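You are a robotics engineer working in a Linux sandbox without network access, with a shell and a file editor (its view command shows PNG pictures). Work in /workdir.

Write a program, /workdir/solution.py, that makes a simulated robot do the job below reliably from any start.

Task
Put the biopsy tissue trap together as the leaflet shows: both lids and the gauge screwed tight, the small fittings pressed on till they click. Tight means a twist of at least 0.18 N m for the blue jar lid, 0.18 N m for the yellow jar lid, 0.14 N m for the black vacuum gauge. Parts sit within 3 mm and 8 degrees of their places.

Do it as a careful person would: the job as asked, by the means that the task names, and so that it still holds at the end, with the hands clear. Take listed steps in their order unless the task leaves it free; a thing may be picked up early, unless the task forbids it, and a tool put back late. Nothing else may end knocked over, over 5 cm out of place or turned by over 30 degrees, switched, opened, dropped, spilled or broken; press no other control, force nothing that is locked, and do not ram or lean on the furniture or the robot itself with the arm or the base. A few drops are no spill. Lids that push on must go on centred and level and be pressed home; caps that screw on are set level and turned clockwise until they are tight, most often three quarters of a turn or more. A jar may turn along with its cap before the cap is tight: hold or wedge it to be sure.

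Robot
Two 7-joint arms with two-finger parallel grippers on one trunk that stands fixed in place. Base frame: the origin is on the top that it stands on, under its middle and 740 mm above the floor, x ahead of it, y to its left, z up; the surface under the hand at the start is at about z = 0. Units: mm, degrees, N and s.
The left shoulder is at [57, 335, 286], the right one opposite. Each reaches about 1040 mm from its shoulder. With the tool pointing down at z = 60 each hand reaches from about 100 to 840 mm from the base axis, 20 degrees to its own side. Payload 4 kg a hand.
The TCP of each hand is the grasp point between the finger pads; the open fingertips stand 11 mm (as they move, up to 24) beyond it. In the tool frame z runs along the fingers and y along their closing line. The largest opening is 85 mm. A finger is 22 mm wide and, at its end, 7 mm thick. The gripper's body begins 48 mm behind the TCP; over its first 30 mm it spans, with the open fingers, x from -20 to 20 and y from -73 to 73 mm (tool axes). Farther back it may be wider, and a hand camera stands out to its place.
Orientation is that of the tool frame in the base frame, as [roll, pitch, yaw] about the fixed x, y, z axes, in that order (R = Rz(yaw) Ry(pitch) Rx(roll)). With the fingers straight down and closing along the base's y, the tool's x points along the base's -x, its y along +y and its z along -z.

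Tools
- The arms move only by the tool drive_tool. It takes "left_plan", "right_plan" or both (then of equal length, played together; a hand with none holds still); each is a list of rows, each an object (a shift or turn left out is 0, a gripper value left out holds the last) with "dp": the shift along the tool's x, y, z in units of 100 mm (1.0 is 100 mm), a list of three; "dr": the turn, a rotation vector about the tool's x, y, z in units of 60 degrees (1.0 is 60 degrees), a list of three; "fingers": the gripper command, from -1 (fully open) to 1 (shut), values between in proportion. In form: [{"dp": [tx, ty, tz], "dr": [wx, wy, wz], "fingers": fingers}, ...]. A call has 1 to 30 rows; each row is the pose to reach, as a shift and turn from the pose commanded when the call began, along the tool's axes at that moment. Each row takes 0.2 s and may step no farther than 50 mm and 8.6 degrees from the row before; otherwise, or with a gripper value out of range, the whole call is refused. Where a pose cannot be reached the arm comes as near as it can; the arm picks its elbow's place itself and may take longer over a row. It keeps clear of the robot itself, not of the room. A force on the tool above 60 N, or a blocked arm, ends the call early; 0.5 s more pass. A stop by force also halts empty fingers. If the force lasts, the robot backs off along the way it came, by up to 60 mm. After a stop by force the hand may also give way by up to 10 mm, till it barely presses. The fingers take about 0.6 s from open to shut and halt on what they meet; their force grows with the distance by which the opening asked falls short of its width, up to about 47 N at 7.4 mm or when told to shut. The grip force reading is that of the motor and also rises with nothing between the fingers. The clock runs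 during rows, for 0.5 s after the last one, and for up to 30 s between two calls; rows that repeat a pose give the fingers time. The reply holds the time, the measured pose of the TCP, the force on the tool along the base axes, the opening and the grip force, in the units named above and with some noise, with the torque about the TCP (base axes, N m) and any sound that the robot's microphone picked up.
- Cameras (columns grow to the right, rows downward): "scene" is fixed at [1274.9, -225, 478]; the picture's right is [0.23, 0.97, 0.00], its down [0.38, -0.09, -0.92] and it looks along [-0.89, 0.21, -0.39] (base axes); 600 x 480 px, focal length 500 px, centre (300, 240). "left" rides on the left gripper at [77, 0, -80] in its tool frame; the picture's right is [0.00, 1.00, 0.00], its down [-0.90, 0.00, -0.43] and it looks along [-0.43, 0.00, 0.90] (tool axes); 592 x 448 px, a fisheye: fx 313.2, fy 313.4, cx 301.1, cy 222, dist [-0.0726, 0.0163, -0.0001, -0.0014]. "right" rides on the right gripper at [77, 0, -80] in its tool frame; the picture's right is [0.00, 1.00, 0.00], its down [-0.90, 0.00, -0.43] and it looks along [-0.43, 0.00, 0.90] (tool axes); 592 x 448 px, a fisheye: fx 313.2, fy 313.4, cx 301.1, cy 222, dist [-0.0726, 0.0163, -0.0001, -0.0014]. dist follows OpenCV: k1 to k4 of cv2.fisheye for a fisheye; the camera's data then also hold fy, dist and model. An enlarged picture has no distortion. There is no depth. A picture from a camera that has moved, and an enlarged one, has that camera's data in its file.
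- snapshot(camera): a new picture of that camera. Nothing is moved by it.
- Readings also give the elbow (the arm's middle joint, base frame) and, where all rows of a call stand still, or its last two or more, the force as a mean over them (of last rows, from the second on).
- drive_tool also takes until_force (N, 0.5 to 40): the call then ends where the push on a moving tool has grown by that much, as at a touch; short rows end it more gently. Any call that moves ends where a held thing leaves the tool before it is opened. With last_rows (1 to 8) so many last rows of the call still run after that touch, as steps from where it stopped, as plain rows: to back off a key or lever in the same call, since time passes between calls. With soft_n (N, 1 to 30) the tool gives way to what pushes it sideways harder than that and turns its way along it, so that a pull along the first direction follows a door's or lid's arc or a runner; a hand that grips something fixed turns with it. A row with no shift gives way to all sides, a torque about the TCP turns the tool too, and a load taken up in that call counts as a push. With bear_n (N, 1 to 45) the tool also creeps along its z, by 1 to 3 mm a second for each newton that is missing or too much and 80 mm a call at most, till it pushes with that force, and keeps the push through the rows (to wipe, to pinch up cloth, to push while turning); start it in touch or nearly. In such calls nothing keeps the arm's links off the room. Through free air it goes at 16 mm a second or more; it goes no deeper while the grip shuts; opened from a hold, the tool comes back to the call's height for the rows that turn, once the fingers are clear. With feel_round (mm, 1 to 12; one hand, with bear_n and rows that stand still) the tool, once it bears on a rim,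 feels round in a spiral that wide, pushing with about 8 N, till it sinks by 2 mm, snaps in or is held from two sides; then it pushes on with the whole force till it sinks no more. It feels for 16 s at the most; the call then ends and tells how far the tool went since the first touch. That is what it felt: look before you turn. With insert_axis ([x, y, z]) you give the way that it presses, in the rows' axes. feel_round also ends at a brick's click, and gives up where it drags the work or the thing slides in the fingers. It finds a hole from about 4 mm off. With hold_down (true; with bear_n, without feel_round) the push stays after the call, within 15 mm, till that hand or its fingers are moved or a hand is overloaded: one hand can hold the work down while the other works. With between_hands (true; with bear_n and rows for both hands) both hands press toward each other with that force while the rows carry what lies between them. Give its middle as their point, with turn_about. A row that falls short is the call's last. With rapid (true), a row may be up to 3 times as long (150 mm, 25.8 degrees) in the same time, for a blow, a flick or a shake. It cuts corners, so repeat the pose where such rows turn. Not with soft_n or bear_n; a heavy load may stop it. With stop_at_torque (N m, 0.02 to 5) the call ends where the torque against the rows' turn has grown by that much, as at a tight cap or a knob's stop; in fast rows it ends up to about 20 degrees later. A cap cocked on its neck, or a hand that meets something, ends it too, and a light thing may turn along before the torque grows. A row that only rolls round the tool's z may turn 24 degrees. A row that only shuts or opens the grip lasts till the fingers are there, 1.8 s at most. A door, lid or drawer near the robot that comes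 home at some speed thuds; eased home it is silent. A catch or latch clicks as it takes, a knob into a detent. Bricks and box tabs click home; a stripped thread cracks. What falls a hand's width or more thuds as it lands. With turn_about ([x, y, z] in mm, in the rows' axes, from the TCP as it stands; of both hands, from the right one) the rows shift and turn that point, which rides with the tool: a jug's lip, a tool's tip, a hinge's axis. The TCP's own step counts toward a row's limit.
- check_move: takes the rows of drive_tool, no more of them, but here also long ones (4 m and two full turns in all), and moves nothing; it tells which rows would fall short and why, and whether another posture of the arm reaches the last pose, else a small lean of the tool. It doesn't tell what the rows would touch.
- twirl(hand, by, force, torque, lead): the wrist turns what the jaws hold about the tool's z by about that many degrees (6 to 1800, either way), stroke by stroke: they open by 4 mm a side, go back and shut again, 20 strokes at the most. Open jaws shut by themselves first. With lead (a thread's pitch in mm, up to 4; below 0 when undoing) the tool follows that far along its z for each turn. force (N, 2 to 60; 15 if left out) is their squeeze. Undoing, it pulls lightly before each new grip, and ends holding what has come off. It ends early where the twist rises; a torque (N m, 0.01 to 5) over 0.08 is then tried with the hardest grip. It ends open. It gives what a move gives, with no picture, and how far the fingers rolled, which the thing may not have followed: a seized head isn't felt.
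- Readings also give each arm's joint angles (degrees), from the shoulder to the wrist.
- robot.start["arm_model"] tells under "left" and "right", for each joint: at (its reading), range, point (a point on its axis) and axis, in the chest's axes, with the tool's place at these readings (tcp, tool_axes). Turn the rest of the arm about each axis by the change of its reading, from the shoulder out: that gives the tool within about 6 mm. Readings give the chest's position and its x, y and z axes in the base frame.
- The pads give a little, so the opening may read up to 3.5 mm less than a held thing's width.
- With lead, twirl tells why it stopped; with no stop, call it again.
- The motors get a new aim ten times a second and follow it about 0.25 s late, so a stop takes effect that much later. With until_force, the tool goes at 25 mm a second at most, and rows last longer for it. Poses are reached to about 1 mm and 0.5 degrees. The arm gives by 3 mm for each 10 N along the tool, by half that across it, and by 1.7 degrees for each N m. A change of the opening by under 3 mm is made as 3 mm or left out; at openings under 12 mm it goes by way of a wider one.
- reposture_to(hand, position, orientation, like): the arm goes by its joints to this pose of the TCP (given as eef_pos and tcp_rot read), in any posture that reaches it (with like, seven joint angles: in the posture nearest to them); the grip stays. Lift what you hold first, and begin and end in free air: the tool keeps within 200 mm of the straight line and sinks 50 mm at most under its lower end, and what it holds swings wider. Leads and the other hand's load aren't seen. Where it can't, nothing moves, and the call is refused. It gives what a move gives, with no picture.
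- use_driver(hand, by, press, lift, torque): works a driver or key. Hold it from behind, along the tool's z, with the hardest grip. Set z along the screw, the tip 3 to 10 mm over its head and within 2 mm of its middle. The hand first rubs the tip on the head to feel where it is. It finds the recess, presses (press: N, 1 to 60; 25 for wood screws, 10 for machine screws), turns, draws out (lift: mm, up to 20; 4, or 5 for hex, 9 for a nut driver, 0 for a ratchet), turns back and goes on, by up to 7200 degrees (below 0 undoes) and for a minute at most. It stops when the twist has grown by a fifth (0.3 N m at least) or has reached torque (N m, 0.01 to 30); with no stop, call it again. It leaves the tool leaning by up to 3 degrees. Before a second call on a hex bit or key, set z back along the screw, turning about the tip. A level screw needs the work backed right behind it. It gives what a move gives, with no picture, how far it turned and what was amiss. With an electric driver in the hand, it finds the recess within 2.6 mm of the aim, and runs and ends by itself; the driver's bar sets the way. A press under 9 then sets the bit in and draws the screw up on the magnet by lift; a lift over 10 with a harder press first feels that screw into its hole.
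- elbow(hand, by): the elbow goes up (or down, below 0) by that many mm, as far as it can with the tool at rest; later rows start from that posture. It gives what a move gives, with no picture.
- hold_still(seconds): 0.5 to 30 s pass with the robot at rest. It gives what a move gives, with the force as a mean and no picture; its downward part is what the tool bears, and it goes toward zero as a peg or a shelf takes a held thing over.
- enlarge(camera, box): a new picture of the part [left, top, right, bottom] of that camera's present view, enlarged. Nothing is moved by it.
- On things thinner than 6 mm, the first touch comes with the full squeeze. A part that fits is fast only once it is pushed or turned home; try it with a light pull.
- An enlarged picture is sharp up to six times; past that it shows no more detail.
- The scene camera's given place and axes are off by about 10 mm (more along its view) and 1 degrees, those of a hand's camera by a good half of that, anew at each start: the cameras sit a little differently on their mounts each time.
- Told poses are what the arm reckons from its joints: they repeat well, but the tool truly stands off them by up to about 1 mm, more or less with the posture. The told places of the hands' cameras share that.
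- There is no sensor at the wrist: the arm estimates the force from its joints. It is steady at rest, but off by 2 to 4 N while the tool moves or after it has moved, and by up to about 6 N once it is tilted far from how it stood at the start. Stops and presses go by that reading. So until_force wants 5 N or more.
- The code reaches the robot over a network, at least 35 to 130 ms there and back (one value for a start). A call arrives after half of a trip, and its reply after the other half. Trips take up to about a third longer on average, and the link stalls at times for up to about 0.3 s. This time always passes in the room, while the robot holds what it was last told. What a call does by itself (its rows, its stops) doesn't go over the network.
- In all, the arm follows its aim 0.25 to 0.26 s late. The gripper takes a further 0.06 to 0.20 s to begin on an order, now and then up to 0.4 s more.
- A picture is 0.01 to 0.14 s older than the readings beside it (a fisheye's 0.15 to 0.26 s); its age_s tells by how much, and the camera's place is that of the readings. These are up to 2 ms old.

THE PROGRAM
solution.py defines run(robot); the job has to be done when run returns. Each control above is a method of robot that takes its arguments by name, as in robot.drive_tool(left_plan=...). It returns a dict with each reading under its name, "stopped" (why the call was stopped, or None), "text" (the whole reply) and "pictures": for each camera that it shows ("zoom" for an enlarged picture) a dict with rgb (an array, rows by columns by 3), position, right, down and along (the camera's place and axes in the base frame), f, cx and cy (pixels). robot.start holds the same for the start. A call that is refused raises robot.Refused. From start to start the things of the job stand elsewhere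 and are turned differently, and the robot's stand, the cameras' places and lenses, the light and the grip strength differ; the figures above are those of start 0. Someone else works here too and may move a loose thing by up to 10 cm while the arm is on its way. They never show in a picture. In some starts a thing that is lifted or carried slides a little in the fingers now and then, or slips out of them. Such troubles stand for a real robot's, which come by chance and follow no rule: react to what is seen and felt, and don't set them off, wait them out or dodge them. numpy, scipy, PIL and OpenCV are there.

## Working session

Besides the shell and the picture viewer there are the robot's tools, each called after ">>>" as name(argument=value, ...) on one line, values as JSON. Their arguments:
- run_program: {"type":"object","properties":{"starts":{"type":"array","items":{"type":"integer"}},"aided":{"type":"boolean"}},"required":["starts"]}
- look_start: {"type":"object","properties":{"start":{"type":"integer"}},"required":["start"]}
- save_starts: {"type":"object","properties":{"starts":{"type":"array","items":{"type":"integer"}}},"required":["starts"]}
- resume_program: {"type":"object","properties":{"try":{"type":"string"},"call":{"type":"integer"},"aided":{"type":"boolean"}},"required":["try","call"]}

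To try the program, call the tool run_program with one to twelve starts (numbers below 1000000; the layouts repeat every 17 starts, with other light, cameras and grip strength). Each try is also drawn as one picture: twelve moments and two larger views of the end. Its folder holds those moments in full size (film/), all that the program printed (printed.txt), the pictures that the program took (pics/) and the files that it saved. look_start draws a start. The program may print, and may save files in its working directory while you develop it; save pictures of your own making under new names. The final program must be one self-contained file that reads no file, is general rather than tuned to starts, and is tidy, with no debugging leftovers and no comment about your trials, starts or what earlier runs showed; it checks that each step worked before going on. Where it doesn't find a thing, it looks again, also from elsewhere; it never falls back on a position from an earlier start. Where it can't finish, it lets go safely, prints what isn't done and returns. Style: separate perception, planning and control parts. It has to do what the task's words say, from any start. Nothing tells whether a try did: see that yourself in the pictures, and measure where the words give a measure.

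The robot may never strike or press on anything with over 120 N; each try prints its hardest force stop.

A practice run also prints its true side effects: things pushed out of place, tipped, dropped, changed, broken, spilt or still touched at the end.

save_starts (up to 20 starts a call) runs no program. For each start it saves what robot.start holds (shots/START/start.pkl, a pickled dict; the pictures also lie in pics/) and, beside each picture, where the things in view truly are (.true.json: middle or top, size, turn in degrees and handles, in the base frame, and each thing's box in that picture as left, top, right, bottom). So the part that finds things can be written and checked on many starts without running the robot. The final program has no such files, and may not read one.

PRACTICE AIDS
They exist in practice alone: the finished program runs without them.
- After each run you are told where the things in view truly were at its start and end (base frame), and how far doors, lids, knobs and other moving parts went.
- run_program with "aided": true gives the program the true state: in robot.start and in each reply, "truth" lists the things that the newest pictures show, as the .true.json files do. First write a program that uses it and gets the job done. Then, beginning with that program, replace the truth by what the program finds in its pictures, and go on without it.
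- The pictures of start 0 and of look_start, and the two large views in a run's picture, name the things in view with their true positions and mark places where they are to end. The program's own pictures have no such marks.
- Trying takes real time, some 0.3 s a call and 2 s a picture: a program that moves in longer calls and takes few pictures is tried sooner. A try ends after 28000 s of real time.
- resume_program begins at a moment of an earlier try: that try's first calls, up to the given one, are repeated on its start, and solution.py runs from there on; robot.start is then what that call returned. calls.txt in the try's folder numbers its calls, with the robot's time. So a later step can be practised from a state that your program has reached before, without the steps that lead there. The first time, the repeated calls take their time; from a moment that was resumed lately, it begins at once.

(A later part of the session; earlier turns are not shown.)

```bash
cd /workdir && wc -l src/*.py && cat src/f_job.py
```

```text
   253 src/a_geometry.py
   174 src/b_models.py
   639 src/c_perception.py
   519 src/d_planning.py
   222 src/e_control.py
   523 src/f_job.py
   141 src/z_debug.py
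    17 src/z_exp.py
  2488 total


# ======================================================================================
# The job
# ======================================================================================

ATTEMPTS = 7
TIGHT = 0.4  # N m: the twist at which a cap counts as stalled, well above what the task asks
STALLS = 5   # so many strokes in a row have to stall, since the torque is only an estimate
STATIONS = [(420, 400), (740, 200), (580, 150), (390, 150), (200, 170)]  # of the left camera
MORE_STATIONS = [(660, 330), (680, 50), (480, 260), (300, 300), (300, 60)]
# Bright colours are read first, so that the plain and the clear parts have few places left.
READING_ORDER = sorted(PARTS.values(), key=lambda part: (
    not part.colour, part.colour == "grey", part.name not in ("float cage", "vacuum gauge"),
    -part.shape.radius))


class Job:
    """Mounts the parts one after the other, with one hand at work and the other one parked."""

    def __init__(self, robot):
        self.link, self.scene = Link(robot), Scene()
        self.arms = {LEFT: Arm(self.link, "left", LEFT), RIGHT: Arm(self.link, "right", RIGHT)}
        self.arm = self.arms[LEFT]  # the one at work
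        self.mark = 0               # how many sounds were heard before the latest part went on
        self.hold = None            # how the other one holds a jar, while it does
        self.holds = {}             # name of a lid: the holds on its jar that have been tried
        self.mishaps = Counter()    # side: how often that hand has failed at the present part
        self.last_seen = {}         # name: where a part that has gone missing was last

    # ---------------------------------------------------------------- moving about

    def planner(self):
        return Planner(self.scene, load=self.arm.load, hold=self.hold)

    def travel(self, goal, opening=None):
        arm = self.arm
        widest = max(arm.opening, opening or 0)
        for leg in legs(self.planner().route(arm.side, arm.aim, goal, widest)):
            arm.move(leg, opening=opening)
            arm.lift_elbow()

    def park(self):
        self.travel(parked(self.arm.side))

    def use(self, side):
        if side != self.arm.side:
            self.park()
            self.arm = self.arms[side]

    def view(self, point, yaw=None, opening=None, **options):
        """Takes the working hand's camera to where it looks at a point."""
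        yaw = self.arm.yaw if yaw is None else yaw
        pose = self.planner().viewpoint(self.arm.side, point, yaw, opening or self.arm.opening,
                                        **options)
        if pose is None:
            raise Trouble(f"the {self.arm.name} hand has no view of {np.round(point)}")
        self.travel(pose, opening)

    def zoom(self, points, margin):
        return self.arm.zoom(points, margin, self.scene.screens())

    def take_stations(self):
        for arm in self.arms.values():
            arm.move([arm.aim.raised(HIGH - arm.aim.p[2])])
        for side, arm in self.arms.items():
            arm.reposture(parked(side))

    # ---------------------------------------------------------------- getting an overview

    def overview(self, stations):
        """Pictures of the whole table, by the side of the hand that took them."""
        views = {}
        for side in (self.arm.side, -self.arm.side):
            self.use(side)
            views[side] = []
            for x, y in stations:
                self.travel(station(side, x, y), OPEN)
                views[side] += self.arm.panorama(self.scene.screens())
        return views

    def survey(self):
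        """Finds the stand and the leaflet, trains both cameras, and then finds all the rest."""
        scene, views = self.scene, {LEFT: [], RIGHT: []}
        for stations in (STATIONS, MORE_STATIONS):
            for side, pictures in self.overview(stations).items():
                views[side] += pictures
                self.arms[side].camera.balance(sharp(views[side]))
            score, stand = max((find_stand(sharp(pictures)) for pictures in views.values()),
                               key=lambda result: result[0])
            if score > SURE:
                scene.stand = stand
                for side, arm in self.arms.items():
                    calibrate(arm.camera, sharp(views[side]), stand, 0.01)
                scene.read_furniture(views[LEFT] + views[RIGHT])
            if scene.leaflet:
                break
        if scene.stand is None:
            raise Trouble("the stand was not found")
        for side in (self.arm.side, -self.arm.side):
            self.use(side)
            self.train_camera(scene.screened(sharp(views[side])))
        scene.read_furniture(views[LEFT] + views[RIGHT])
        for part in READING_ORDER:
            scene.read_part(part, scene.screened(sharp(views[LEFT] + views[RIGHT])))
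        if len(scene.loose) < len(PARTS):
            self.search_table(MORE_STATIONS)

    def train_camera(self, pictures):
        """Looks at the stand from several sides to learn how the camera sits on its hand."""
        middle = self.scene.stand @ (0, 0, 15)
        ahead = bearing(middle - shoulder(self.arm.side))
        for twist, distance in ((110, 240), (55, 330), (0, 240), (-55, 330), (-110, 240)):
            self.view(middle, ahead + twist, distance=distance, slant=14, spread_by=40)
            pictures.append(self.zoom(self.scene.stand @ STAND.points, 25))
        self.scene.stand = calibrate(self.arm.camera, pictures, self.scene.stand, 20)

    def search_table(self, stations):
        """Looks all over the table for the parts whose place is not known."""
        pictures = sharp(sum(self.overview(stations).values(), []))
        for part in READING_ORDER:
            if part.name not in self.scene.loose and part.name not in self.scene.mounted:
                self.scene.read_part(part, pictures)

    def search(self, part):
        """Looks for a missing part around its last place and, failing that, all over."""
        near = self.last_seen.get(part.name)
        if near is not None:
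            pictures = []
            for twist in (50, -50):
                ahead = bearing(near - shoulder(self.arm.side))
                self.view(near * [1, 1, 0], ahead + twist, OPEN, distance=370, slant=14)
                pictures += sharp(self.arm.panorama(self.scene.screens()))
            self.scene.read_part(part, pictures, near)
        for stations in (STATIONS, MORE_STATIONS):
            if part.name not in self.scene.loose:
                self.search_table(stations)
        if part.name not in self.scene.loose:
            raise Trouble(f"the {part.name} was not found")

    # ---------------------------------------------------------------- fetching a part

    def missing(self, part, near):
        """Notes that a part is not where it was thought to be; gives the trouble to raise."""
        self.scene.loose.pop(part.name, None)
        self.scene.mounted.pop(part.name, None)
        self.last_seen[part.name] = near
        return Trouble(f"the {part.name} is not in its place")

    def look_at(self, part, anew):
        """Corrects a loose part's pose from where the hand is; `anew` tries all of its rests."""
        pose = self.scene.loose[part.name]
        picture = self.zoom(pose @ part.shape.points, 22)
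        if not self.scene.check_part(part, picture, anew):
            raise self.missing(part, pose.p)

    def choose_grip(self, part):
        """Plans a grip, by choice for the hand at work unless that has failed at this part."""
        costs = {side: (side != self.arm.side) + 3 * self.mishaps[side] for side in self.arms}
        grip = plan_pick(self.scene, part, costs)
        self.use(grip.side)
        return grip

    def fetch(self, part):
        """Takes a part upright into a hand; one that has toppled is stood up first."""
        for _ in range(4):
            if part.name not in self.scene.loose:
                self.search(part)
            grip = self.choose_grip(part)
            self.view(self.scene.loose[part.name] @ part.core, yaw_and_lean(grip.pose)[0],
                      grip.opening)
            self.look_at(part, anew=True)
            self.scene.check_around(self.scene.loose[part.name].p,
                                    self.arm.snapshot(self.scene.screens()))
            grip = self.choose_grip(part)
            self.take(part, grip)
            if grip.then is None:
                return
            self.put_down(grip.then)
        raise Trouble(f"the {part.name} does not stay upright")

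    def take(self, part, grip):
        arm, before = self.arm, self.scene.loose[part.name]
        rise = hover_height(part, before, grip.pose)
        self.travel(backed(grip.pose, rise), grip.opening)
        self.look_at(part, anew=False)
        pose = self.scene.loose[part.name]
        tool = grip.pose.shifted((pose @ part.core) - (before @ part.core))
        arm.move([backed(tool, rise)])
        if arm.feel(tool, 10, 5.0):
            raise Trouble(f"the fingers met something on their way to the {part.name}")
        arm.centre(tool, 0.8)
        arm.grip(part, grip.width)
        held = arm.pose.inverse @ pose
        arm.part, arm.held = part, held.shifted((held @ part.core) * [0, -1, 0])
        del self.scene.loose[part.name]
        self.last_seen[part.name] = pose.p
        if not arm.lift(25):
            arm.release(grip.opening)
            raise Trouble(f"the {part.name} does not come loose")

    def put_down(self, rest):
        """Sets the held part down in a free place, tilted as in `rest`."""
        arm, part = self.arm, self.arm.part
        option = plan_put_down(self.scene, part, arm.side, arm.held, rest)
        if option is None:
            raise Trouble(f"there is no room to put the {part.name} down")
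        self.travel(option.pose.raised(30))
        self.measure_hold(arm.zoom(arm.pose @ arm.load, 12))
        tool = option.then @ arm.held.inverse
        arm.move([tool.raised(5)], 12)
        arm.feel(tool.raised(-1.5), 6, 2.0)
        self.scene.loose[part.name] = option.then
        arm.release(option.opening)
        arm.move([backed(arm.aim, hover_height(part, option.then, tool))], 15)

    # ---------------------------------------------------------------- mounting it

    def measure_hold(self, picture):
        """Corrects the pose of the held part in the hand, and screens it off in the picture."""
        arm = self.arm
        score, pose = find_held(arm.part, arm.pose, arm.held, picture)
        if score > LIKELY:
            arm.held = arm.pose.inverse @ pose
        picture.screens.append((arm.part.shape, arm.pose @ arm.held))

    def locate_trap(self, pictures):
        """Corrects the pose of the stand; if the pictures don't show it, looks from farther off."""
        if self.scene.check_stand(pictures):
            return
        before = self.scene.stand
        self.view(before.p, distance=370, slant=14)
        found = self.scene.check_stand(self.arm.panorama(self.scene.screens()), reach=120)
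        if not found or norm(self.scene.stand.p - before.p) > 4:
            raise Trouble("the stand is not in its place")

    def mount(self, part):
        """Sets the held part onto its place and lets go of it."""
        arm = self.arm
        option = plan_seat(self.scene, part, arm.side, arm.held)
        if option is None:
            self.put_down(Pose(p=arm.pose.p))
            raise Trouble(f"the {part.name} can't be mounted from this grip")
        spin = (self.scene.stand.inverse @ option.then).R
        for groping in (2.5, 3, 4):
            self.travel(plan_lookout(self.scene, part, arm.held, option))
            mouth = self.scene.stand @ (*part.seat[:2], part.entry)
            close = self.zoom(np.vstack([arm.pose @ arm.load, mouth]), 30)
            wide = arm.snapshot(self.scene.screens())
            self.measure_hold(close)
            wide.screens.append(close.screens[-1])
            self.locate_trap([close, wide])
            seat = self.scene.seat_for(part, spin, close)
            if self.insert(part, seat, groping):
                self.scene.mounted[part.name] = self.scene.stand.inverse @ seat.raised(part.travel)
                arm.release(option.opening)
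                arm.move([arm.aim.raised(hover_height(part, option.then, option.pose))], 20)
                return
        self.put_down(Pose(p=arm.pose.p))
        raise Trouble(f"the {part.name} did not go onto its place")

    def insert(self, part, seat, groping):
        """Lowers the held part toward its seat; True if it has gone past the rim or pin.

        If it catches, the hand feels for the way in, at most `groping` to each side.
        """
        arm = self.arm

        def tool(height):
            return seat.raised(height - part.seat[2]) @ arm.held.inverse

        def height():
            return (arm.pose @ arm.held).p[2] - seat.p[2] + part.seat[2]

        self.travel(tool(part.entry + 14))
        arm.centre(tool(part.entry + 3))
        engaged = max(part.entry - 3, part.lowest + 3.5)
        arm.feel(tool(part.lowest - 1.5), 7)
        if part.joint == "screw" and part.carriers:
            arm.wiggle(7, 2)
        if height() > engaged:
            arm.feel_round(10, groping)
        if height() > engaged:
            arm.move([arm.aim.raised(part.entry + 8 - height())], 10)
            return False
        if height() > part.lowest + 2.5:
            arm.feel(arm.aim.raised(part.lowest - height()), 12)
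        return True

    def inspect(self, part, travel=0.0):
        """Looks whether a part sits in its place, at most `travel` above it; gives its pose."""
        scene, level, askew = self.scene, self.scene.mounted[part.name], None
        for twist, slant in ((0, 6), (70, 20), (-140, 20)):
            pose = scene.stand @ level
            self.view(pose @ (0, 0, part.shape.height), self.arm.yaw + twist,
                      distance=170 + 2 * (slant - 6), slant=slant)
            close = self.zoom(pose @ part.shape.points, 35)
            self.locate_trap([close, self.arm.snapshot(scene.screens())])
            score, pose = scene.find_mounted(part, close)
            if score < LIKELY:
                continue
            foot = scene.stand.inverse @ pose.p
            miss = foot - part.seat
            if norm(miss[:2]) < 4.5 and miss[2] < travel + 4 and pose.tilt < 8:
                scene.mounted[part.name] = Pose(level.R, np.r_[foot[:2], level.p[2]])
                return scene.stand @ scene.mounted[part.name]
            askew = pose
        if askew is None:
            raise self.missing(part, scene.stand @ part.seat)
        del scene.mounted[part.name]
        scene.loose[part.name] = askew
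        raise Trouble(f"the {part.name} sits askew")

    # ---------------------------------------------------------------- fastening it

    def press_home(self, part, pose):
        """Pushes a fitting with the shut fingertips till it has clicked."""
        arm, top, mark = self.arm, pose @ (0, 0, part.shape.height), self.mark
        if self.link.clicked_since(mark):
            return
        tool = plan_push(self.scene, part, arm.side, top, arm.yaw)
        self.travel(tool.raised(25), 0)
        arm.centre(tool.raised(5), 0.6)
        if not arm.feel(tool.raised(-5), 6, 2.0):
            raise self.missing(part, top)
        for force in (12, 23, 34, 45, 45):
            if not self.link.clicked_since(mark):
                arm.press(force)
        if not self.link.clicked_since(mark):
            arm.feel(arm.aim.raised(-8), 11, 1.0)
        arm.follow([arm.aim.raised(45)], 15)
        if not self.link.clicked_since(mark):
            raise Trouble(f"the {part.name} has not clicked")

    def stroke(self, part, start, angle, push, stride, **options):
        """Grips a cap, turns it clockwise under a push, lets go and turns the hand back."""
        arm = self.arm
        arm.move([start])
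        arm.grip(part, part.width)
        arm.bear(push, 5)
        went, stopped = arm.roll(angle, stride, bear_n=push, **options)
        arm.bear(2)
        arm.release(part.width + CAP_PLAY)
        arm.roll(-went, 22)
        return went, stopped

    def screw_down(self, part, pose, bearing_down=False):
        """Turns a cap from above: a lid by its thread's length, the gauge till it is tight.

        With `bearing_down`, a lid gets a few more strokes under a push that wedges its jar.
        """
        arm, opening, whole = self.arm, part.width + CAP_PLAY, 360 * part.turns
        sunk = ((self.scene.stand @ part.seat) - pose.p) * UP
        point = pose @ (0, 0, part.tips + fingertips(part.width)) + sunk
        (first, reach), turned, stalls = plan_stroke(self.scene, part, arm.side), 0.0, 0
        if reach < 25:
            raise Trouble(f"there is no room to turn the {part.name}")

        def start():
            return tool_pose(point, first).raised(-sunk[2] * max(1 - turned / whole, 0))

        self.travel(start().raised(part.shape.height + 8), opening)
        arm.move([start()], 12)
        if bearing_down:
            for _ in range(5):
                self.stroke(part, start(), min(reach, 45), 42, 8)
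        elif part.carriers:
            while turned < whole - 5:
                turned += self.stroke(part, start(), min(reach, whole - turned), 17, 15)[0]
        while not part.carriers and stalls < (2 if turned > whole - 15 else STALLS):
            if turned > 1.6 * whole:
                raise Trouble(f"the {part.name} does not get tight")
            free = whole - 50 - turned
            angle, stride = (free, 9) if free > 20 and not stalls else (80, 3)
            went, stopped = self.stroke(part, start(), min(reach, angle), 10, stride,
                                        stop_at_torque=TIGHT)
            turned, stalls = turned + went, (stalls + 1) * (stopped and went < 12)
        arm.move([arm.aim.raised(part.shape.height + 10)], 15)
        self.scene.mounted[part.name] = self.scene.mounted[part.name].shifted(sunk)

    @contextmanager
    def jar_held(self, jar, hold):
        """Has one hand hold a jar from the side while the other one is at work."""
        self.use(hold.side)
        self.park()
        holder, way = self.arm, way_down(hold)
        holder.reposture(way[0])
        try:
            for leg in (way[1:4], way[4:] + [backed(hold.pose, 45)]):
                holder.move(leg, opening=hold.opening)
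                holder.lift_elbow()
            if holder.feel(hold.pose, 10, 5.0):
                raise Trouble(f"the fingers met something on their way to the {jar.name}")
            holder.centre(hold.pose, 0.8)
            holder.grip(jar, hold.width)
            self.arm, self.hold = self.arms[-hold.side], hold
            yield
        finally:
            self.arm, self.hold = holder, None
            holder.release(hold.opening)
            holder.follow([pose for pose in way[::-1] if pose.p[2] > holder.pose.p[2]], 25)
            holder.reposture(parked(holder.side))

    def wind_tight(self, part):
        """Turns a lid in short strokes beside the hand that holds its jar, till it stalls."""
        arm, start = self.arm, plan_winding(self.scene, part, self.hold)
        stroke = [start.turned(turn(z=-angle), self.hold.then.p)
                  for angle in np.linspace(0, WINDING, 16)[1:]]
        opening, turned, stalls = part.width + CAP_PLAY, 0.0, 0
        try:
            self.travel(backed(start, 45), opening)
            if arm.feel(start, 10, 5.0):
                raise Trouble(f"the fingers met something on their way to the {part.name}")
            while stalls < STALLS:
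                if turned > 360 * part.turns + 60:
                    raise Trouble(f"the {part.name} does not get tight")
                arm.move([start])
                arm.grip(part, part.width)
                stopped = arm.follow(stroke, stop_at_torque=TIGHT) is not None
                went = norm(turn_of(arm.pose.R @ start.R.T))
                arm.release(opening)
                turned, stalls = turned + went, (stalls + 1) * (stopped and went < 12)
        finally:
            arm.release(opening)
            arm.follow([backed(arm.aim, 45)], 15)
            self.park()

    def screw_tight(self, part, pose):
        """Turns a lid or the gauge to the end of its thread."""
        if self.scene.mounted[part.name].p[2] > part.seat[2] + 1:
            self.screw_down(part, pose)
            pose = self.inspect(part, 2 * bool(part.carriers))
        if part.carriers:
            tried = self.holds.setdefault(part.name, [])
            hold = plan_hold(self.scene, part, tried) if len(tried) < 3 else None
            if hold is None:
                self.screw_down(part, pose, bearing_down=True)
            else:
                tried.append(hold)
                with self.jar_held(PARTS[part.carriers[0]], hold):
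                    self.wind_tight(part)
            self.inspect(part)

    # ---------------------------------------------------------------- the whole job

    def attempt(self, part):
        """Mounts a part unless it is mounted, looks at it and fastens it."""
        if part.name not in self.scene.mounted:
            if self.arm.part is None:
                self.fetch(part)
            self.mark = len(self.link.sounds)
            self.mount(part)
        if part.joint == "screw":
            self.use(max((self.arm.side, -self.arm.side),
                         key=lambda side: min(plan_stroke(self.scene, part, side)[1], 80)))
        pose = self.inspect(part, part.travel)
        if part.joint == "press":
            self.press_home(part, pose)
        if part.joint == "screw":
            self.screw_tight(part, pose)

    def complete(self, part):
        """Sees to a part, trying again after trouble; True if that has worked."""
        self.mishaps.clear()
        for _ in range(ATTEMPTS):
            try:
                self.attempt(part)
                return True
            except Trouble as trouble:
                print(f"Trouble: {trouble}.")
                self.mishaps[self.arm.side] += 1
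                self.recover(trouble)
        return False

    def recover(self, trouble):
        """Brings the working hand back into free air after trouble."""
        arm = self.arm
        if isinstance(trouble, Slipped):
            self.missing(arm.part, (arm.pose @ arm.held).p)
            arm.part = arm.held = None
        if arm.part is None and arm.reading("finger_force") > 10 and arm.opening > 3:
            arm.release(min(arm.opening + 12, OPEN))
        arm.aim = arm.pose
        try:
            if arm.pose.p[2] < 200:
                clear = backed(arm.aim, 40)
                arm.follow([clear, clear.raised(max(160 - arm.aim.p[2], 0))], 20)
            if arm.contorted and arm.part is None:
                arm.follow([arm.aim.raised(HIGH - arm.aim.p[2])])
                arm.reposture(parked(arm.side))
        except Slipped as slip:
            self.recover(slip)

    def withdraw(self):
        """Lets go of what is still held and takes the working hand away from the trap."""
        for _ in range(3):
            try:
                if self.arm.part:
                    self.put_down(Pose(p=self.arm.pose.p))
                return self.park()
            except Trouble as trouble:
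                self.recover(trouble)

    def run(self):
        """Does the job; gives the names of the parts that are left undone."""
        undone = list(PARTS)
        try:
            self.take_stations()
            self.survey()
            while undone and self.complete(PARTS[undone[0]]):
                del undone[0]
            # Nothing fastens the pipe, so it is looked at once more.
            if not undone and not self.complete(PARTS["link pipe"]):
                undone.append("link pipe")
            self.withdraw()
        except Trouble as trouble:
            print(f"Giving up: {trouble}.")
        return undone


def run(robot):
    undone = Job(robot).run()
    print(f"Not done: {', '.join(undone)}." if undone else "The trap is put together.")
```

```bash
cd /workdir && cat src/e_control.py && cat src/b_models.py
```

```text
# ======================================================================================
# Control
# ======================================================================================

CREEP, GIVE = 0.1, 0.15  # mm that the tool moves sideways per N along it, and per N across it


class Slipped(Trouble):
    """The held part has left the fingers."""


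class Link:
    """The connection to the robot: its latest readings and the sounds heard so far."""

    def __init__(self, robot):
        self.robot, self.readings, self.sounds = robot, dict(robot.start), []

    def call(self, tool, **arguments):
        try:
            reply = getattr(self.robot, tool)(**arguments)
        except self.robot.Refused as refusal:
            raise Trouble(f"{tool} was refused: {refusal}") from refusal
        self.readings.update(reply)
        self.sounds += [line for line in reply["text"].splitlines() if line.startswith("heard")]
        return reply

    def clicked_since(self, mark):
        return any("snap" in sound or "click" in sound for sound in self.sounds[mark:])


class Arm:
    """One arm with its gripper and its camera."""

    def __init__(self, link, name, side):
        self.link, self.name, self.side = link, name, side
        self.camera = Camera()
        self.lens = Picture(link.robot.start["pictures"][name], Camera())
        self.lens_at = self.pose.inverse @ self.lens.told
        self.aim = self.pose  # the pose that the arm was last told to take
        self.part, self.held = None, None  # what it holds, and its pose in the tool's frame
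        self.width = 0.0  # the opening at its last grip

    def reading(self, key):
        return self.link.readings[f"{self.name}_{key}"]

    @property
    def pose(self):
        angles = Rotation.from_euler("xyz", self.reading("tcp_rot"), degrees=True)
        return Pose(angles.as_matrix(), self.reading("eef_pos"))

    @property
    def opening(self):
        return float(np.clip(self.reading("opening"), 0, OPEN))

    @property
    def yaw(self):
        return yaw_and_lean(self.pose)[0]

    @property
    def load(self):
        """The points of what it holds, in the tool's frame."""
        return self.part and self.held @ self.part.shape.points

    @property
    def contorted(self):
        """Whether the wrist has got into a posture from which planned routes would not work."""
        twist, flex = self.reading("joint angles")[4:6]
        return flex < -20 or abs(twist) > 150

    def _drive(self, rows, **options):
        """Plays rows; gives why they ended early, or None."""
        stop = self.link.call("drive_tool", **{f"{self.name}_plan": rows}, **options)["stopped"]
        if self.part and ("left the tool" in (stop or "") or self.opening < self.width - 6):
            self.aim = self.pose
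            raise Slipped(f"the {self.part.name} slipped out of the fingers")
        return stop

    def _row(self, pose):
        step = self.aim.inverse @ pose
        return {"dp": (step.p / 100).tolist(), "dr": (turn_of(step.R) / 60).tolist()}

    def follow(self, poses, stride=40.0, opening=None, **options):
        """Moves through poses in rows at most a stride long; gives why it stopped, or None."""
        dense = []
        for start, end in zip([self.aim] + poses, poses):
            change = turn_of(start.R.T @ end.R)
            count = int(np.ceil(max(norm(end.p - start.p) / stride, norm(change) / 7.5, 1e-9)))
            dense += [Pose(start.R @ turn(*share * change), start.p + share * (end.p - start.p))
                      for share in np.arange(1, count + 1) / count]
        for first in range(0, len(dense), 30):
            chunk = dense[first:first + 30]
            rows = [self._row(pose) for pose in chunk]
            if opening is not None:
                rows[0]["fingers"] = 1 - 2 * opening / OPEN
            stop, reached = self._drive(rows, **options), self.pose
            miss, twist = reached.p - chunk[-1].p, turn_of(reached.R @ chunk[-1].R.T)
            # The aim is not reported; while the arm runs free it is pulled toward the readings.
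            self.aim = reached if stop or norm(miss) > 3 else Pose(
                turn(*0.35 * twist) @ chunk[-1].R, chunk[-1].p + 0.35 * miss)
            if stop:
                return stop
        return None

    def move(self, poses, stride=40.0, opening=None):
        """Moves through free air and comes to rest."""
        stop = self.follow(poses + poses[-1:], stride, opening)
        if not stop and 3 < norm(self.pose.p - poses[-1].p) < 12:
            stop = self.follow(poses[-1:] * 2)
        if stop:
            raise Trouble(f"the {self.name} hand was stopped on its way: {stop}")
        if norm(self.pose.p - poses[-1].p) > 5:
            raise Trouble(f"the {self.name} hand fell short of its goal")

    def centre(self, pose, within=0.35):
        """Comes down onto a pose, again if need be, till the hand is right over it."""
        for _ in range(4):
            self.move([pose])
            if norm((self.pose.p - pose.p)[:2]) < within:
                return
            self.move([pose.raised(3)])
        self.move([pose])

    def feel(self, pose, force=6.0, stride=3.0):
        """Moves slowly toward a pose; True if it meets something first."""
        stop = self.follow([pose], stride, until_force=force)
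        return stop is not None or norm(self.pose.p - pose.p) > 3

    def set_fingers(self, opening):
        self._drive([{"fingers": 1 - 2 * float(opening) / OPEN}] * 2)

    def grip(self, part, width):
        self.set_fingers(0)
        self.width = self.opening
        if not width - 4 < self.opening < width + 2.5:
            raise Trouble(f"the fingers shut to {self.opening:.0f} mm on the {part.name}")

    def lift(self, height):
        """Lifts what it has gripped; False if that is too heavy for a part and stays put."""
        start, borne = self.aim, self.reading("ft_force")[2]
        self.follow([start.raised(height / 2)] * 3)
        light = self.reading("ft_force")[2] > min(borne, 0) - 5
        self.move([start.raised(height * light)], 12)
        return light

    def release(self, opening):
        self.part = self.held = None
        self.set_fingers(opening)

    def bear(self, force, rows=4, shift=(0, 0, 0)):
        """Pushes along the tool with a force, and moves aside by `shift` meanwhile."""
        self._drive([{"dp": (self.pose.R.T @ shift / 100).tolist()}] * rows, bear_n=force)
        self.aim = self.pose

    def press(self, force):
        """Raises a downward push to a force and keeps it straight."""
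        # Pushing makes the arm creep away from its shoulder, so it is drawn back by as much.
        inward = unit((shoulder(self.side) - self.pose.p) * [1, 1, 0])
        load = np.array(self.reading("ft_force"))
        self.bear(force, shift=CREEP * (force - load[2]) * inward + GIVE * load * [1, 1, 0])

    def feel_round(self, force, radius):
        """Pushes straight down and feels round for the hole or the pin under the held part."""
        self._drive([{}] * 3, bear_n=force, feel_round=radius,
                    insert_axis=(self.pose.R.T @ -UP).tolist())
        self.bear(2)

    def wiggle(self, force, radius):
        """Pushes along the tool while it goes round a small circle, so that a cap drops home."""
        shifts = [self.pose.R.T @ heading(angle) * radius for angle in range(0, 541, 45)]
        self._drive([{"dp": (shift / 100).tolist()} for shift in shifts] + [{}] * 2, bear_n=force)
        self.aim = self.pose

    def roll(self, angle, stride, **options):
        """Turns the tool about its axis; gives how far it went and whether it was stopped."""
        before, count = self.reading("joint angles")[6], int(np.ceil(abs(angle) / stride))
        rows = [{"dr": [0, 0, float(angle * k / count / 60)]} for k in range(1, count + 1)]
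        start = self.pose
        stop = self._drive(rows, **options)
        self.aim = self.pose
        went = turn_of(start.R.T @ self.pose.R)[2]
        guess = np.sign(angle) * abs(self.reading("joint angles")[6] - before)
        return guess + wrap(went - guess), stop is not None

    def lift_elbow(self):
        """Brings the elbow back up if it has sunk."""
        if self.reading("elbow")[2] < posture(self.side, self.pose)[1][2] - 25:
            self.link.call("elbow", hand=self.name, by=400)

    def reposture(self, pose):
        angles = Rotation.from_matrix(pose.R).as_euler("xyz", degrees=True)
        self.link.call("reposture_to", hand=self.name, position=pose.p.tolist(),
                       orientation=angles.tolist(), like=posture(self.side, pose)[0].tolist())
        self.aim = self.pose

    def _picture(self, data, screens):
        own = [(block, self.pose) for block in finger_blocks(self.opening)]
        return Picture(data, self.camera, own + list(screens))

    def snapshot(self, screens=()):
        data = self.link.call("snapshot", camera=self.name)["pictures"][self.name]
        return self._picture(data, screens)

    def enlarge(self, box, screens=()):
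        box = [float(edge) for edge in box]
        data = self.link.call("enlarge", camera=self.name, box=box)["pictures"]["zoom"]
        return self._picture(data, screens)

    def panorama(self, screens=()):
        """A picture, and the two halves of its free part enlarged."""
        halves = [self.enlarge([left, 30, left + 230, 260], screens) for left in (70, 300)]
        return [self.snapshot(screens)] + halves

    def zoom(self, points, margin, screens=()):
        """An enlarged picture of some points and a margin around them."""
        local = (self.pose @ self.lens_at @ self.camera.mount).inverse @ points
        pixels, size = self.lens.pixels(local), np.array(self.lens.rgb.shape[1::-1])
        half = np.ptp(pixels, axis=0).max() / 2 + margin * self.lens.focal[0] / norm(local).mean()
        half = np.clip(half, 40, 0.4 * size.min())
        middle = np.clip((pixels.min(0) + pixels.max(0)) / 2, half, size - half)
        return self.enlarge(np.r_[middle - half, middle + half], screens)


# ======================================================================================
# Models of the things
# ======================================================================================

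TRAY_HALF = np.array([110.0, 140.0])
TRAY_FLOOR, TRAY_RIM = 4.0, 12.0
STUD_Y, STUD_TOP, BAR_TOP = -46.0, 31.0, 22.0
BLUE_X, YELLOW_X, RING_Y = -42.0, 42.0, 30.0
BARB_X, GAUGE_X, KNOB_X, SILENCER_X = -78.0, -30.0, 30.0, 76.0
PLATE, BAR = Block((-100, 100), (-66, 66), (0, 6)), Block((-94, 94), (-59.3, -32.8), (6, BAR_TOP))


def socket(radius, colour):
    """The start of a profile: the underside of a fitting, with its bore."""
    return [(0, 9), (4.2, 9), (4.2, 0, colour), (radius, 0, colour)]


def spigot(foot, top, colour, radius=4.0):
    """The end of a profile: a pin with a bevelled tip."""
    return [(radius, foot, colour), (radius, top - 1, colour), (radius - 1, top, colour), (0, top)]


def jar_shape(radius, height):
    wall = [(0, 0), (radius, 0), (radius, height), (radius - 3.3, height)]
    stripes = [Lathe([(radius, z)], clear=True) for z in (21.7, 29.7, 39.0)]
    return Shape(Lathe(wall, clear=True), *stripes, grain=3.0)


def cup_shape(radius, inside, height, colour):
    return Shape(Lathe([(0, 0, colour), (radius, 0), (radius, height - 8, colour),
                        (radius, height, colour), (inside, height, colour),
                        (inside, height - 15), (inside, 3), (0, 3)], smooth=(2, 5)), grain=3.0)


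def lid_shape(radius, colour):
    return Shape(Lathe([(0, 18), (radius - 3, 18), (radius - 3, 0, colour), (radius, 0, colour),
                        (radius, 20.5, colour), (radius - 1.5, 22, colour)]
                       + spigot(22, 31, colour)))


def pipe_shape():
    def tube(start, end):
        along = np.subtract(end, start).astype(float)
        lean = turn(x=-np.degrees(np.arctan2(along[1], along[2])))
        return Lathe([(0, 0), (6, 0, "grey"), (6, norm(along)), (0, norm(along))],
                     Pose(lean, start), smooth=(1, 2))

    solids = [tube((0, -35, 34), (0, 35, 34))]
    for side in (-1, 1):
        solids += [Lathe(socket(8.5, "grey") + [(8.5, 16, "grey"), (6, 16), (0, 16)],
                         Pose(p=(0, 42 * side, 0))),
                   tube((0, 42 * side, 16), (0, 42 * side, 28)),
                   tube((0, 41 * side, 29), (0, 37 * side, 33))]
    return Shape(*solids)


def stand_shape(colours):
    solids = [PLATE, BAR]
    for x, outside, colour in zip((BLUE_X, YELLOW_X), (29.95, 24.9), colours):
        inside = outside - 4.38
        solids.append(Lathe([(inside, 6), (outside, 6, colour), (outside, 22, colour),
                             (inside + 1.5, 22, colour), (inside, 20.5, colour), (inside, 6)],
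                            Pose(p=(x, RING_Y, 0)), smooth=(5,)))
    for x, radius in ((BARB_X, 4), (GAUGE_X, 3), (KNOB_X, 4), (SILENCER_X, 4)):
        solids.append(Lathe(spigot(BAR_TOP, STUD_TOP, None, radius), Pose(p=(x, STUD_Y, 0))))
    return Shape(*solids, grain=3.0)


EMPTY_STAND = stand_shape(("blue", "yellow"))
STAND = stand_shape((None, None))  # the jars hide the colours of its rings
TRAY = Shape(*[Block((side * 107, side * 110), (-128, 128), (3, TRAY_RIM)) for side in (-1, 1)],
             *[Block((-98, 98), (side * 137, side * 140), (3, TRAY_RIM)) for side in (-1, 1)],
             *[Block((-9, 9), (0, 3), (3, TRAY_RIM),
                     pose=Pose(turn(z=-45 * a * b), (103 * a, 133 * b, 0)))
               for a in (-1, 1) for b in (-1, 1)], grain=4.0)
SHOULDER = np.array([60.0, 330.0, 285.8])
# The robot's own mast and the two columns that carry its arms.
TRUNK = Shape(Lathe([(47, 0), (47, 47), (40, 50), (32, 84)]),
              Block((-95, 66), (-25, 25), (84, 105)), Block((-60, 14), (-13, 13), (105, 500)),
              *[Lathe([(47, 0), (47, 330), (0, 330)], Pose(p=SHOULDER * [1, side, 0]))
                for side in (-1, 1)], grain=6.0)
TRUNK_SCREENS = [Block((-95, 66), (-40, 40), (0, 105)), Block((-60, 14), (-13, 13), (105, 500)),
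                 Block((13, 107), (283, 377), (0, 400)), Block((13, 107), (-283, -377), (0, 400))]
LEAFLET = Shape(Block((-210, 210), (-96, 96), (0, 3)),
                Block((-210, 210), (0, 4), (0, 300), "grey", Pose(turn(x=-30), (0, -96, 5))),
                grain=6.0)


@dataclass(eq=False)
class Part:
    """A part of the trap and how it is mounted."""

    name: str
    shape: Shape
    colour: str          # what to look for first; "" for glass and mirror metal
    seat: tuple          # its foot on the finished trap, in the stand's frame
    joint: str           # "drop", "screw" or "press"
    entry: float         # the height of the rim or pin that its foot has to pass
    width: float         # between the fingers
    tips: float          # how far over its foot the fingertips hold it
    waist: float         # where along its axis it is held while it lies
    carriers: tuple = () # the parts that it sits in or on, if not the stand itself
    round: bool = True   # whether it looks the same from all sides
    travel: float = 0.0  # how far it sinks as it is screwed or pressed home
    turns: float = 0.0   # the turns of its thread

    @cached_property
    def lowest(self):
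        """The height of its foot where the fingers let go of it."""
        if self.joint == "drop":
            return max(self.seat[2], self.entry + 1.5 - self.tips)
        return self.seat[2] + self.travel

    @cached_property
    def core(self):
        """A point within the part."""
        return np.array([0, 0, self.shape.height / 2 if self.round else self.waist])

    @cached_property
    def rests(self):
        """The poses in which it can rest on a level top at height 0, its core over the origin."""
        tilts = [0.0, 90.0]
        if self.round:
            profile = self.shape.solids[0].profile
            section = np.vstack([profile, profile * [-1, 1]])
            hull = ConvexHull(section)
            tilts = []
            for ends, (across, along, _) in zip(section[hull.simplices], hull.equations):
                span = np.sort((ends - self.core[1:]) @ [-along, across])
                if across > -1e-6 and span[1] - span[0] > 7 and span[0] < 3 and span[1] > -6:
                    tilts.append(np.degrees(np.arctan2(abs(across), -along)))
        poses = [Pose(turn(y=tilt)) @ Pose(p=-self.core) for tilt in sorted(tilts)]
        return [pose.raised(-(pose @ self.shape.points)[:, 2].min()) for pose in poses]


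BLUE, YELLOW = (BLUE_X, RING_Y), (YELLOW_X, RING_Y)
PARTS = {part.name: part for part in (
    Part("collecting jar", jar_shape(25, 70), "", (*BLUE, 6), "drop", 22, 50, 44, 45),
    Part("overflow jar", jar_shape(20, 56), "", (*YELLOW, 6), "drop", 22, 40, 32, 35),
    Part("tissue basket", cup_shape(21.1, 18.6, 75, "green"), "green", (*BLUE, 10), "drop",
         76, 42, 62, 50, ("collecting jar",)),
    Part("float cage", cup_shape(16.17, 13.3, 61, "grey"), "grey", (*YELLOW, 10), "drop",
         62, 32, 48, 40, ("overflow jar",)),
    Part("float", Shape(Lathe([(0, 0, "orange"), (10, 0, "orange"), (12, 2, "orange"),
                               (12, 25, "orange"), (9, 28, "orange"), (0, 28)])),
         "orange", (*YELLOW, 14), "drop", 71, 24, 17, 16, ("float cage",)),
    Part("blue lid", lid_shape(28.28, "blue"), "blue", (*BLUE, 67.7), "screw",
         76, 56, 6, 13, ("collecting jar",), travel=6.3, turns=1.5),
    Part("yellow lid", lid_shape(23.27, "yellow"), "yellow", (*YELLOW, 53.7), "screw",
         62, 46, 6, 13, ("overflow jar",), travel=6.3, turns=1.5),
    Part("check valve", Shape(Lathe(socket(9, "purple") + [(9, 21.2, "purple"), (8.2, 22, "purple")]
                                    + spigot(22, 33, "purple")), grain=2.0),
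         "purple", (*BLUE, 90), "press", 99, 18, 7, 12, ("blue lid",), travel=1.0),
    Part("air filter", Shape(Lathe(socket(9, "grey") + [
        (9, 14, "grey"), (16, 14, "grey"), (18, 16), (18, 18, "green"), (18, 22), (18, 24, "grey"),
        (16, 26, "grey"), (9, 26, "grey"), (9, 36, "grey")] + spigot(36, 47, "grey"))),
         "grey", (*YELLOW, 76), "press", 85, 36, 12, 20, ("yellow lid",), travel=1.0),
    Part("link pipe", pipe_shape(), "grey", (0, RING_Y, 112), "drop",
         123, 12, 26, 34, ("check valve", "air filter"), round=False),
    Part("vacuum gauge", Shape(Lathe(socket(10, None) + [
        (10, 13), (19, 13, "black"), (19, 24.6), (17.2, 26, "grey"), (0, 26)])),
         "grey", (GAUGE_X, STUD_Y, BAR_TOP), "screw", STUD_TOP, 38, 11, 19, travel=3.0, turns=3.0),
    Part("hose barb", Shape(Lathe(socket(9, None) + [
        (9, 13), (8.2, 14), (3.8, 14), (3.8, 22.5), (5.6, 22.5), (3.8, 32), (0, 32)]), grain=2.0),
         "", (BARB_X, STUD_Y, BAR_TOP), "press", STUD_TOP, 18, 3, 9, travel=1.0),
    Part("regulator knob", Shape(Lathe(socket(13.18, "red") + [
        (13.18, 17, "red"), (12.18, 18, "red"), (0, 18)])),
         "red", (KNOB_X, STUD_Y, BAR_TOP), "press", STUD_TOP, 26, 5, 10, travel=1.0),
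    Part("silencer", Shape(Lathe(socket(9, "brass") + [
        (9, 12), (7.6, 12, "brass"), (7.5, 26, "brass"), (5.5, 28, "brass"), (0, 28)]), grain=2.0),
         "brass", (SILENCER_X, STUD_Y, BAR_TOP), "press", STUD_TOP, 18, 3, 11, travel=1.0),
)}
```

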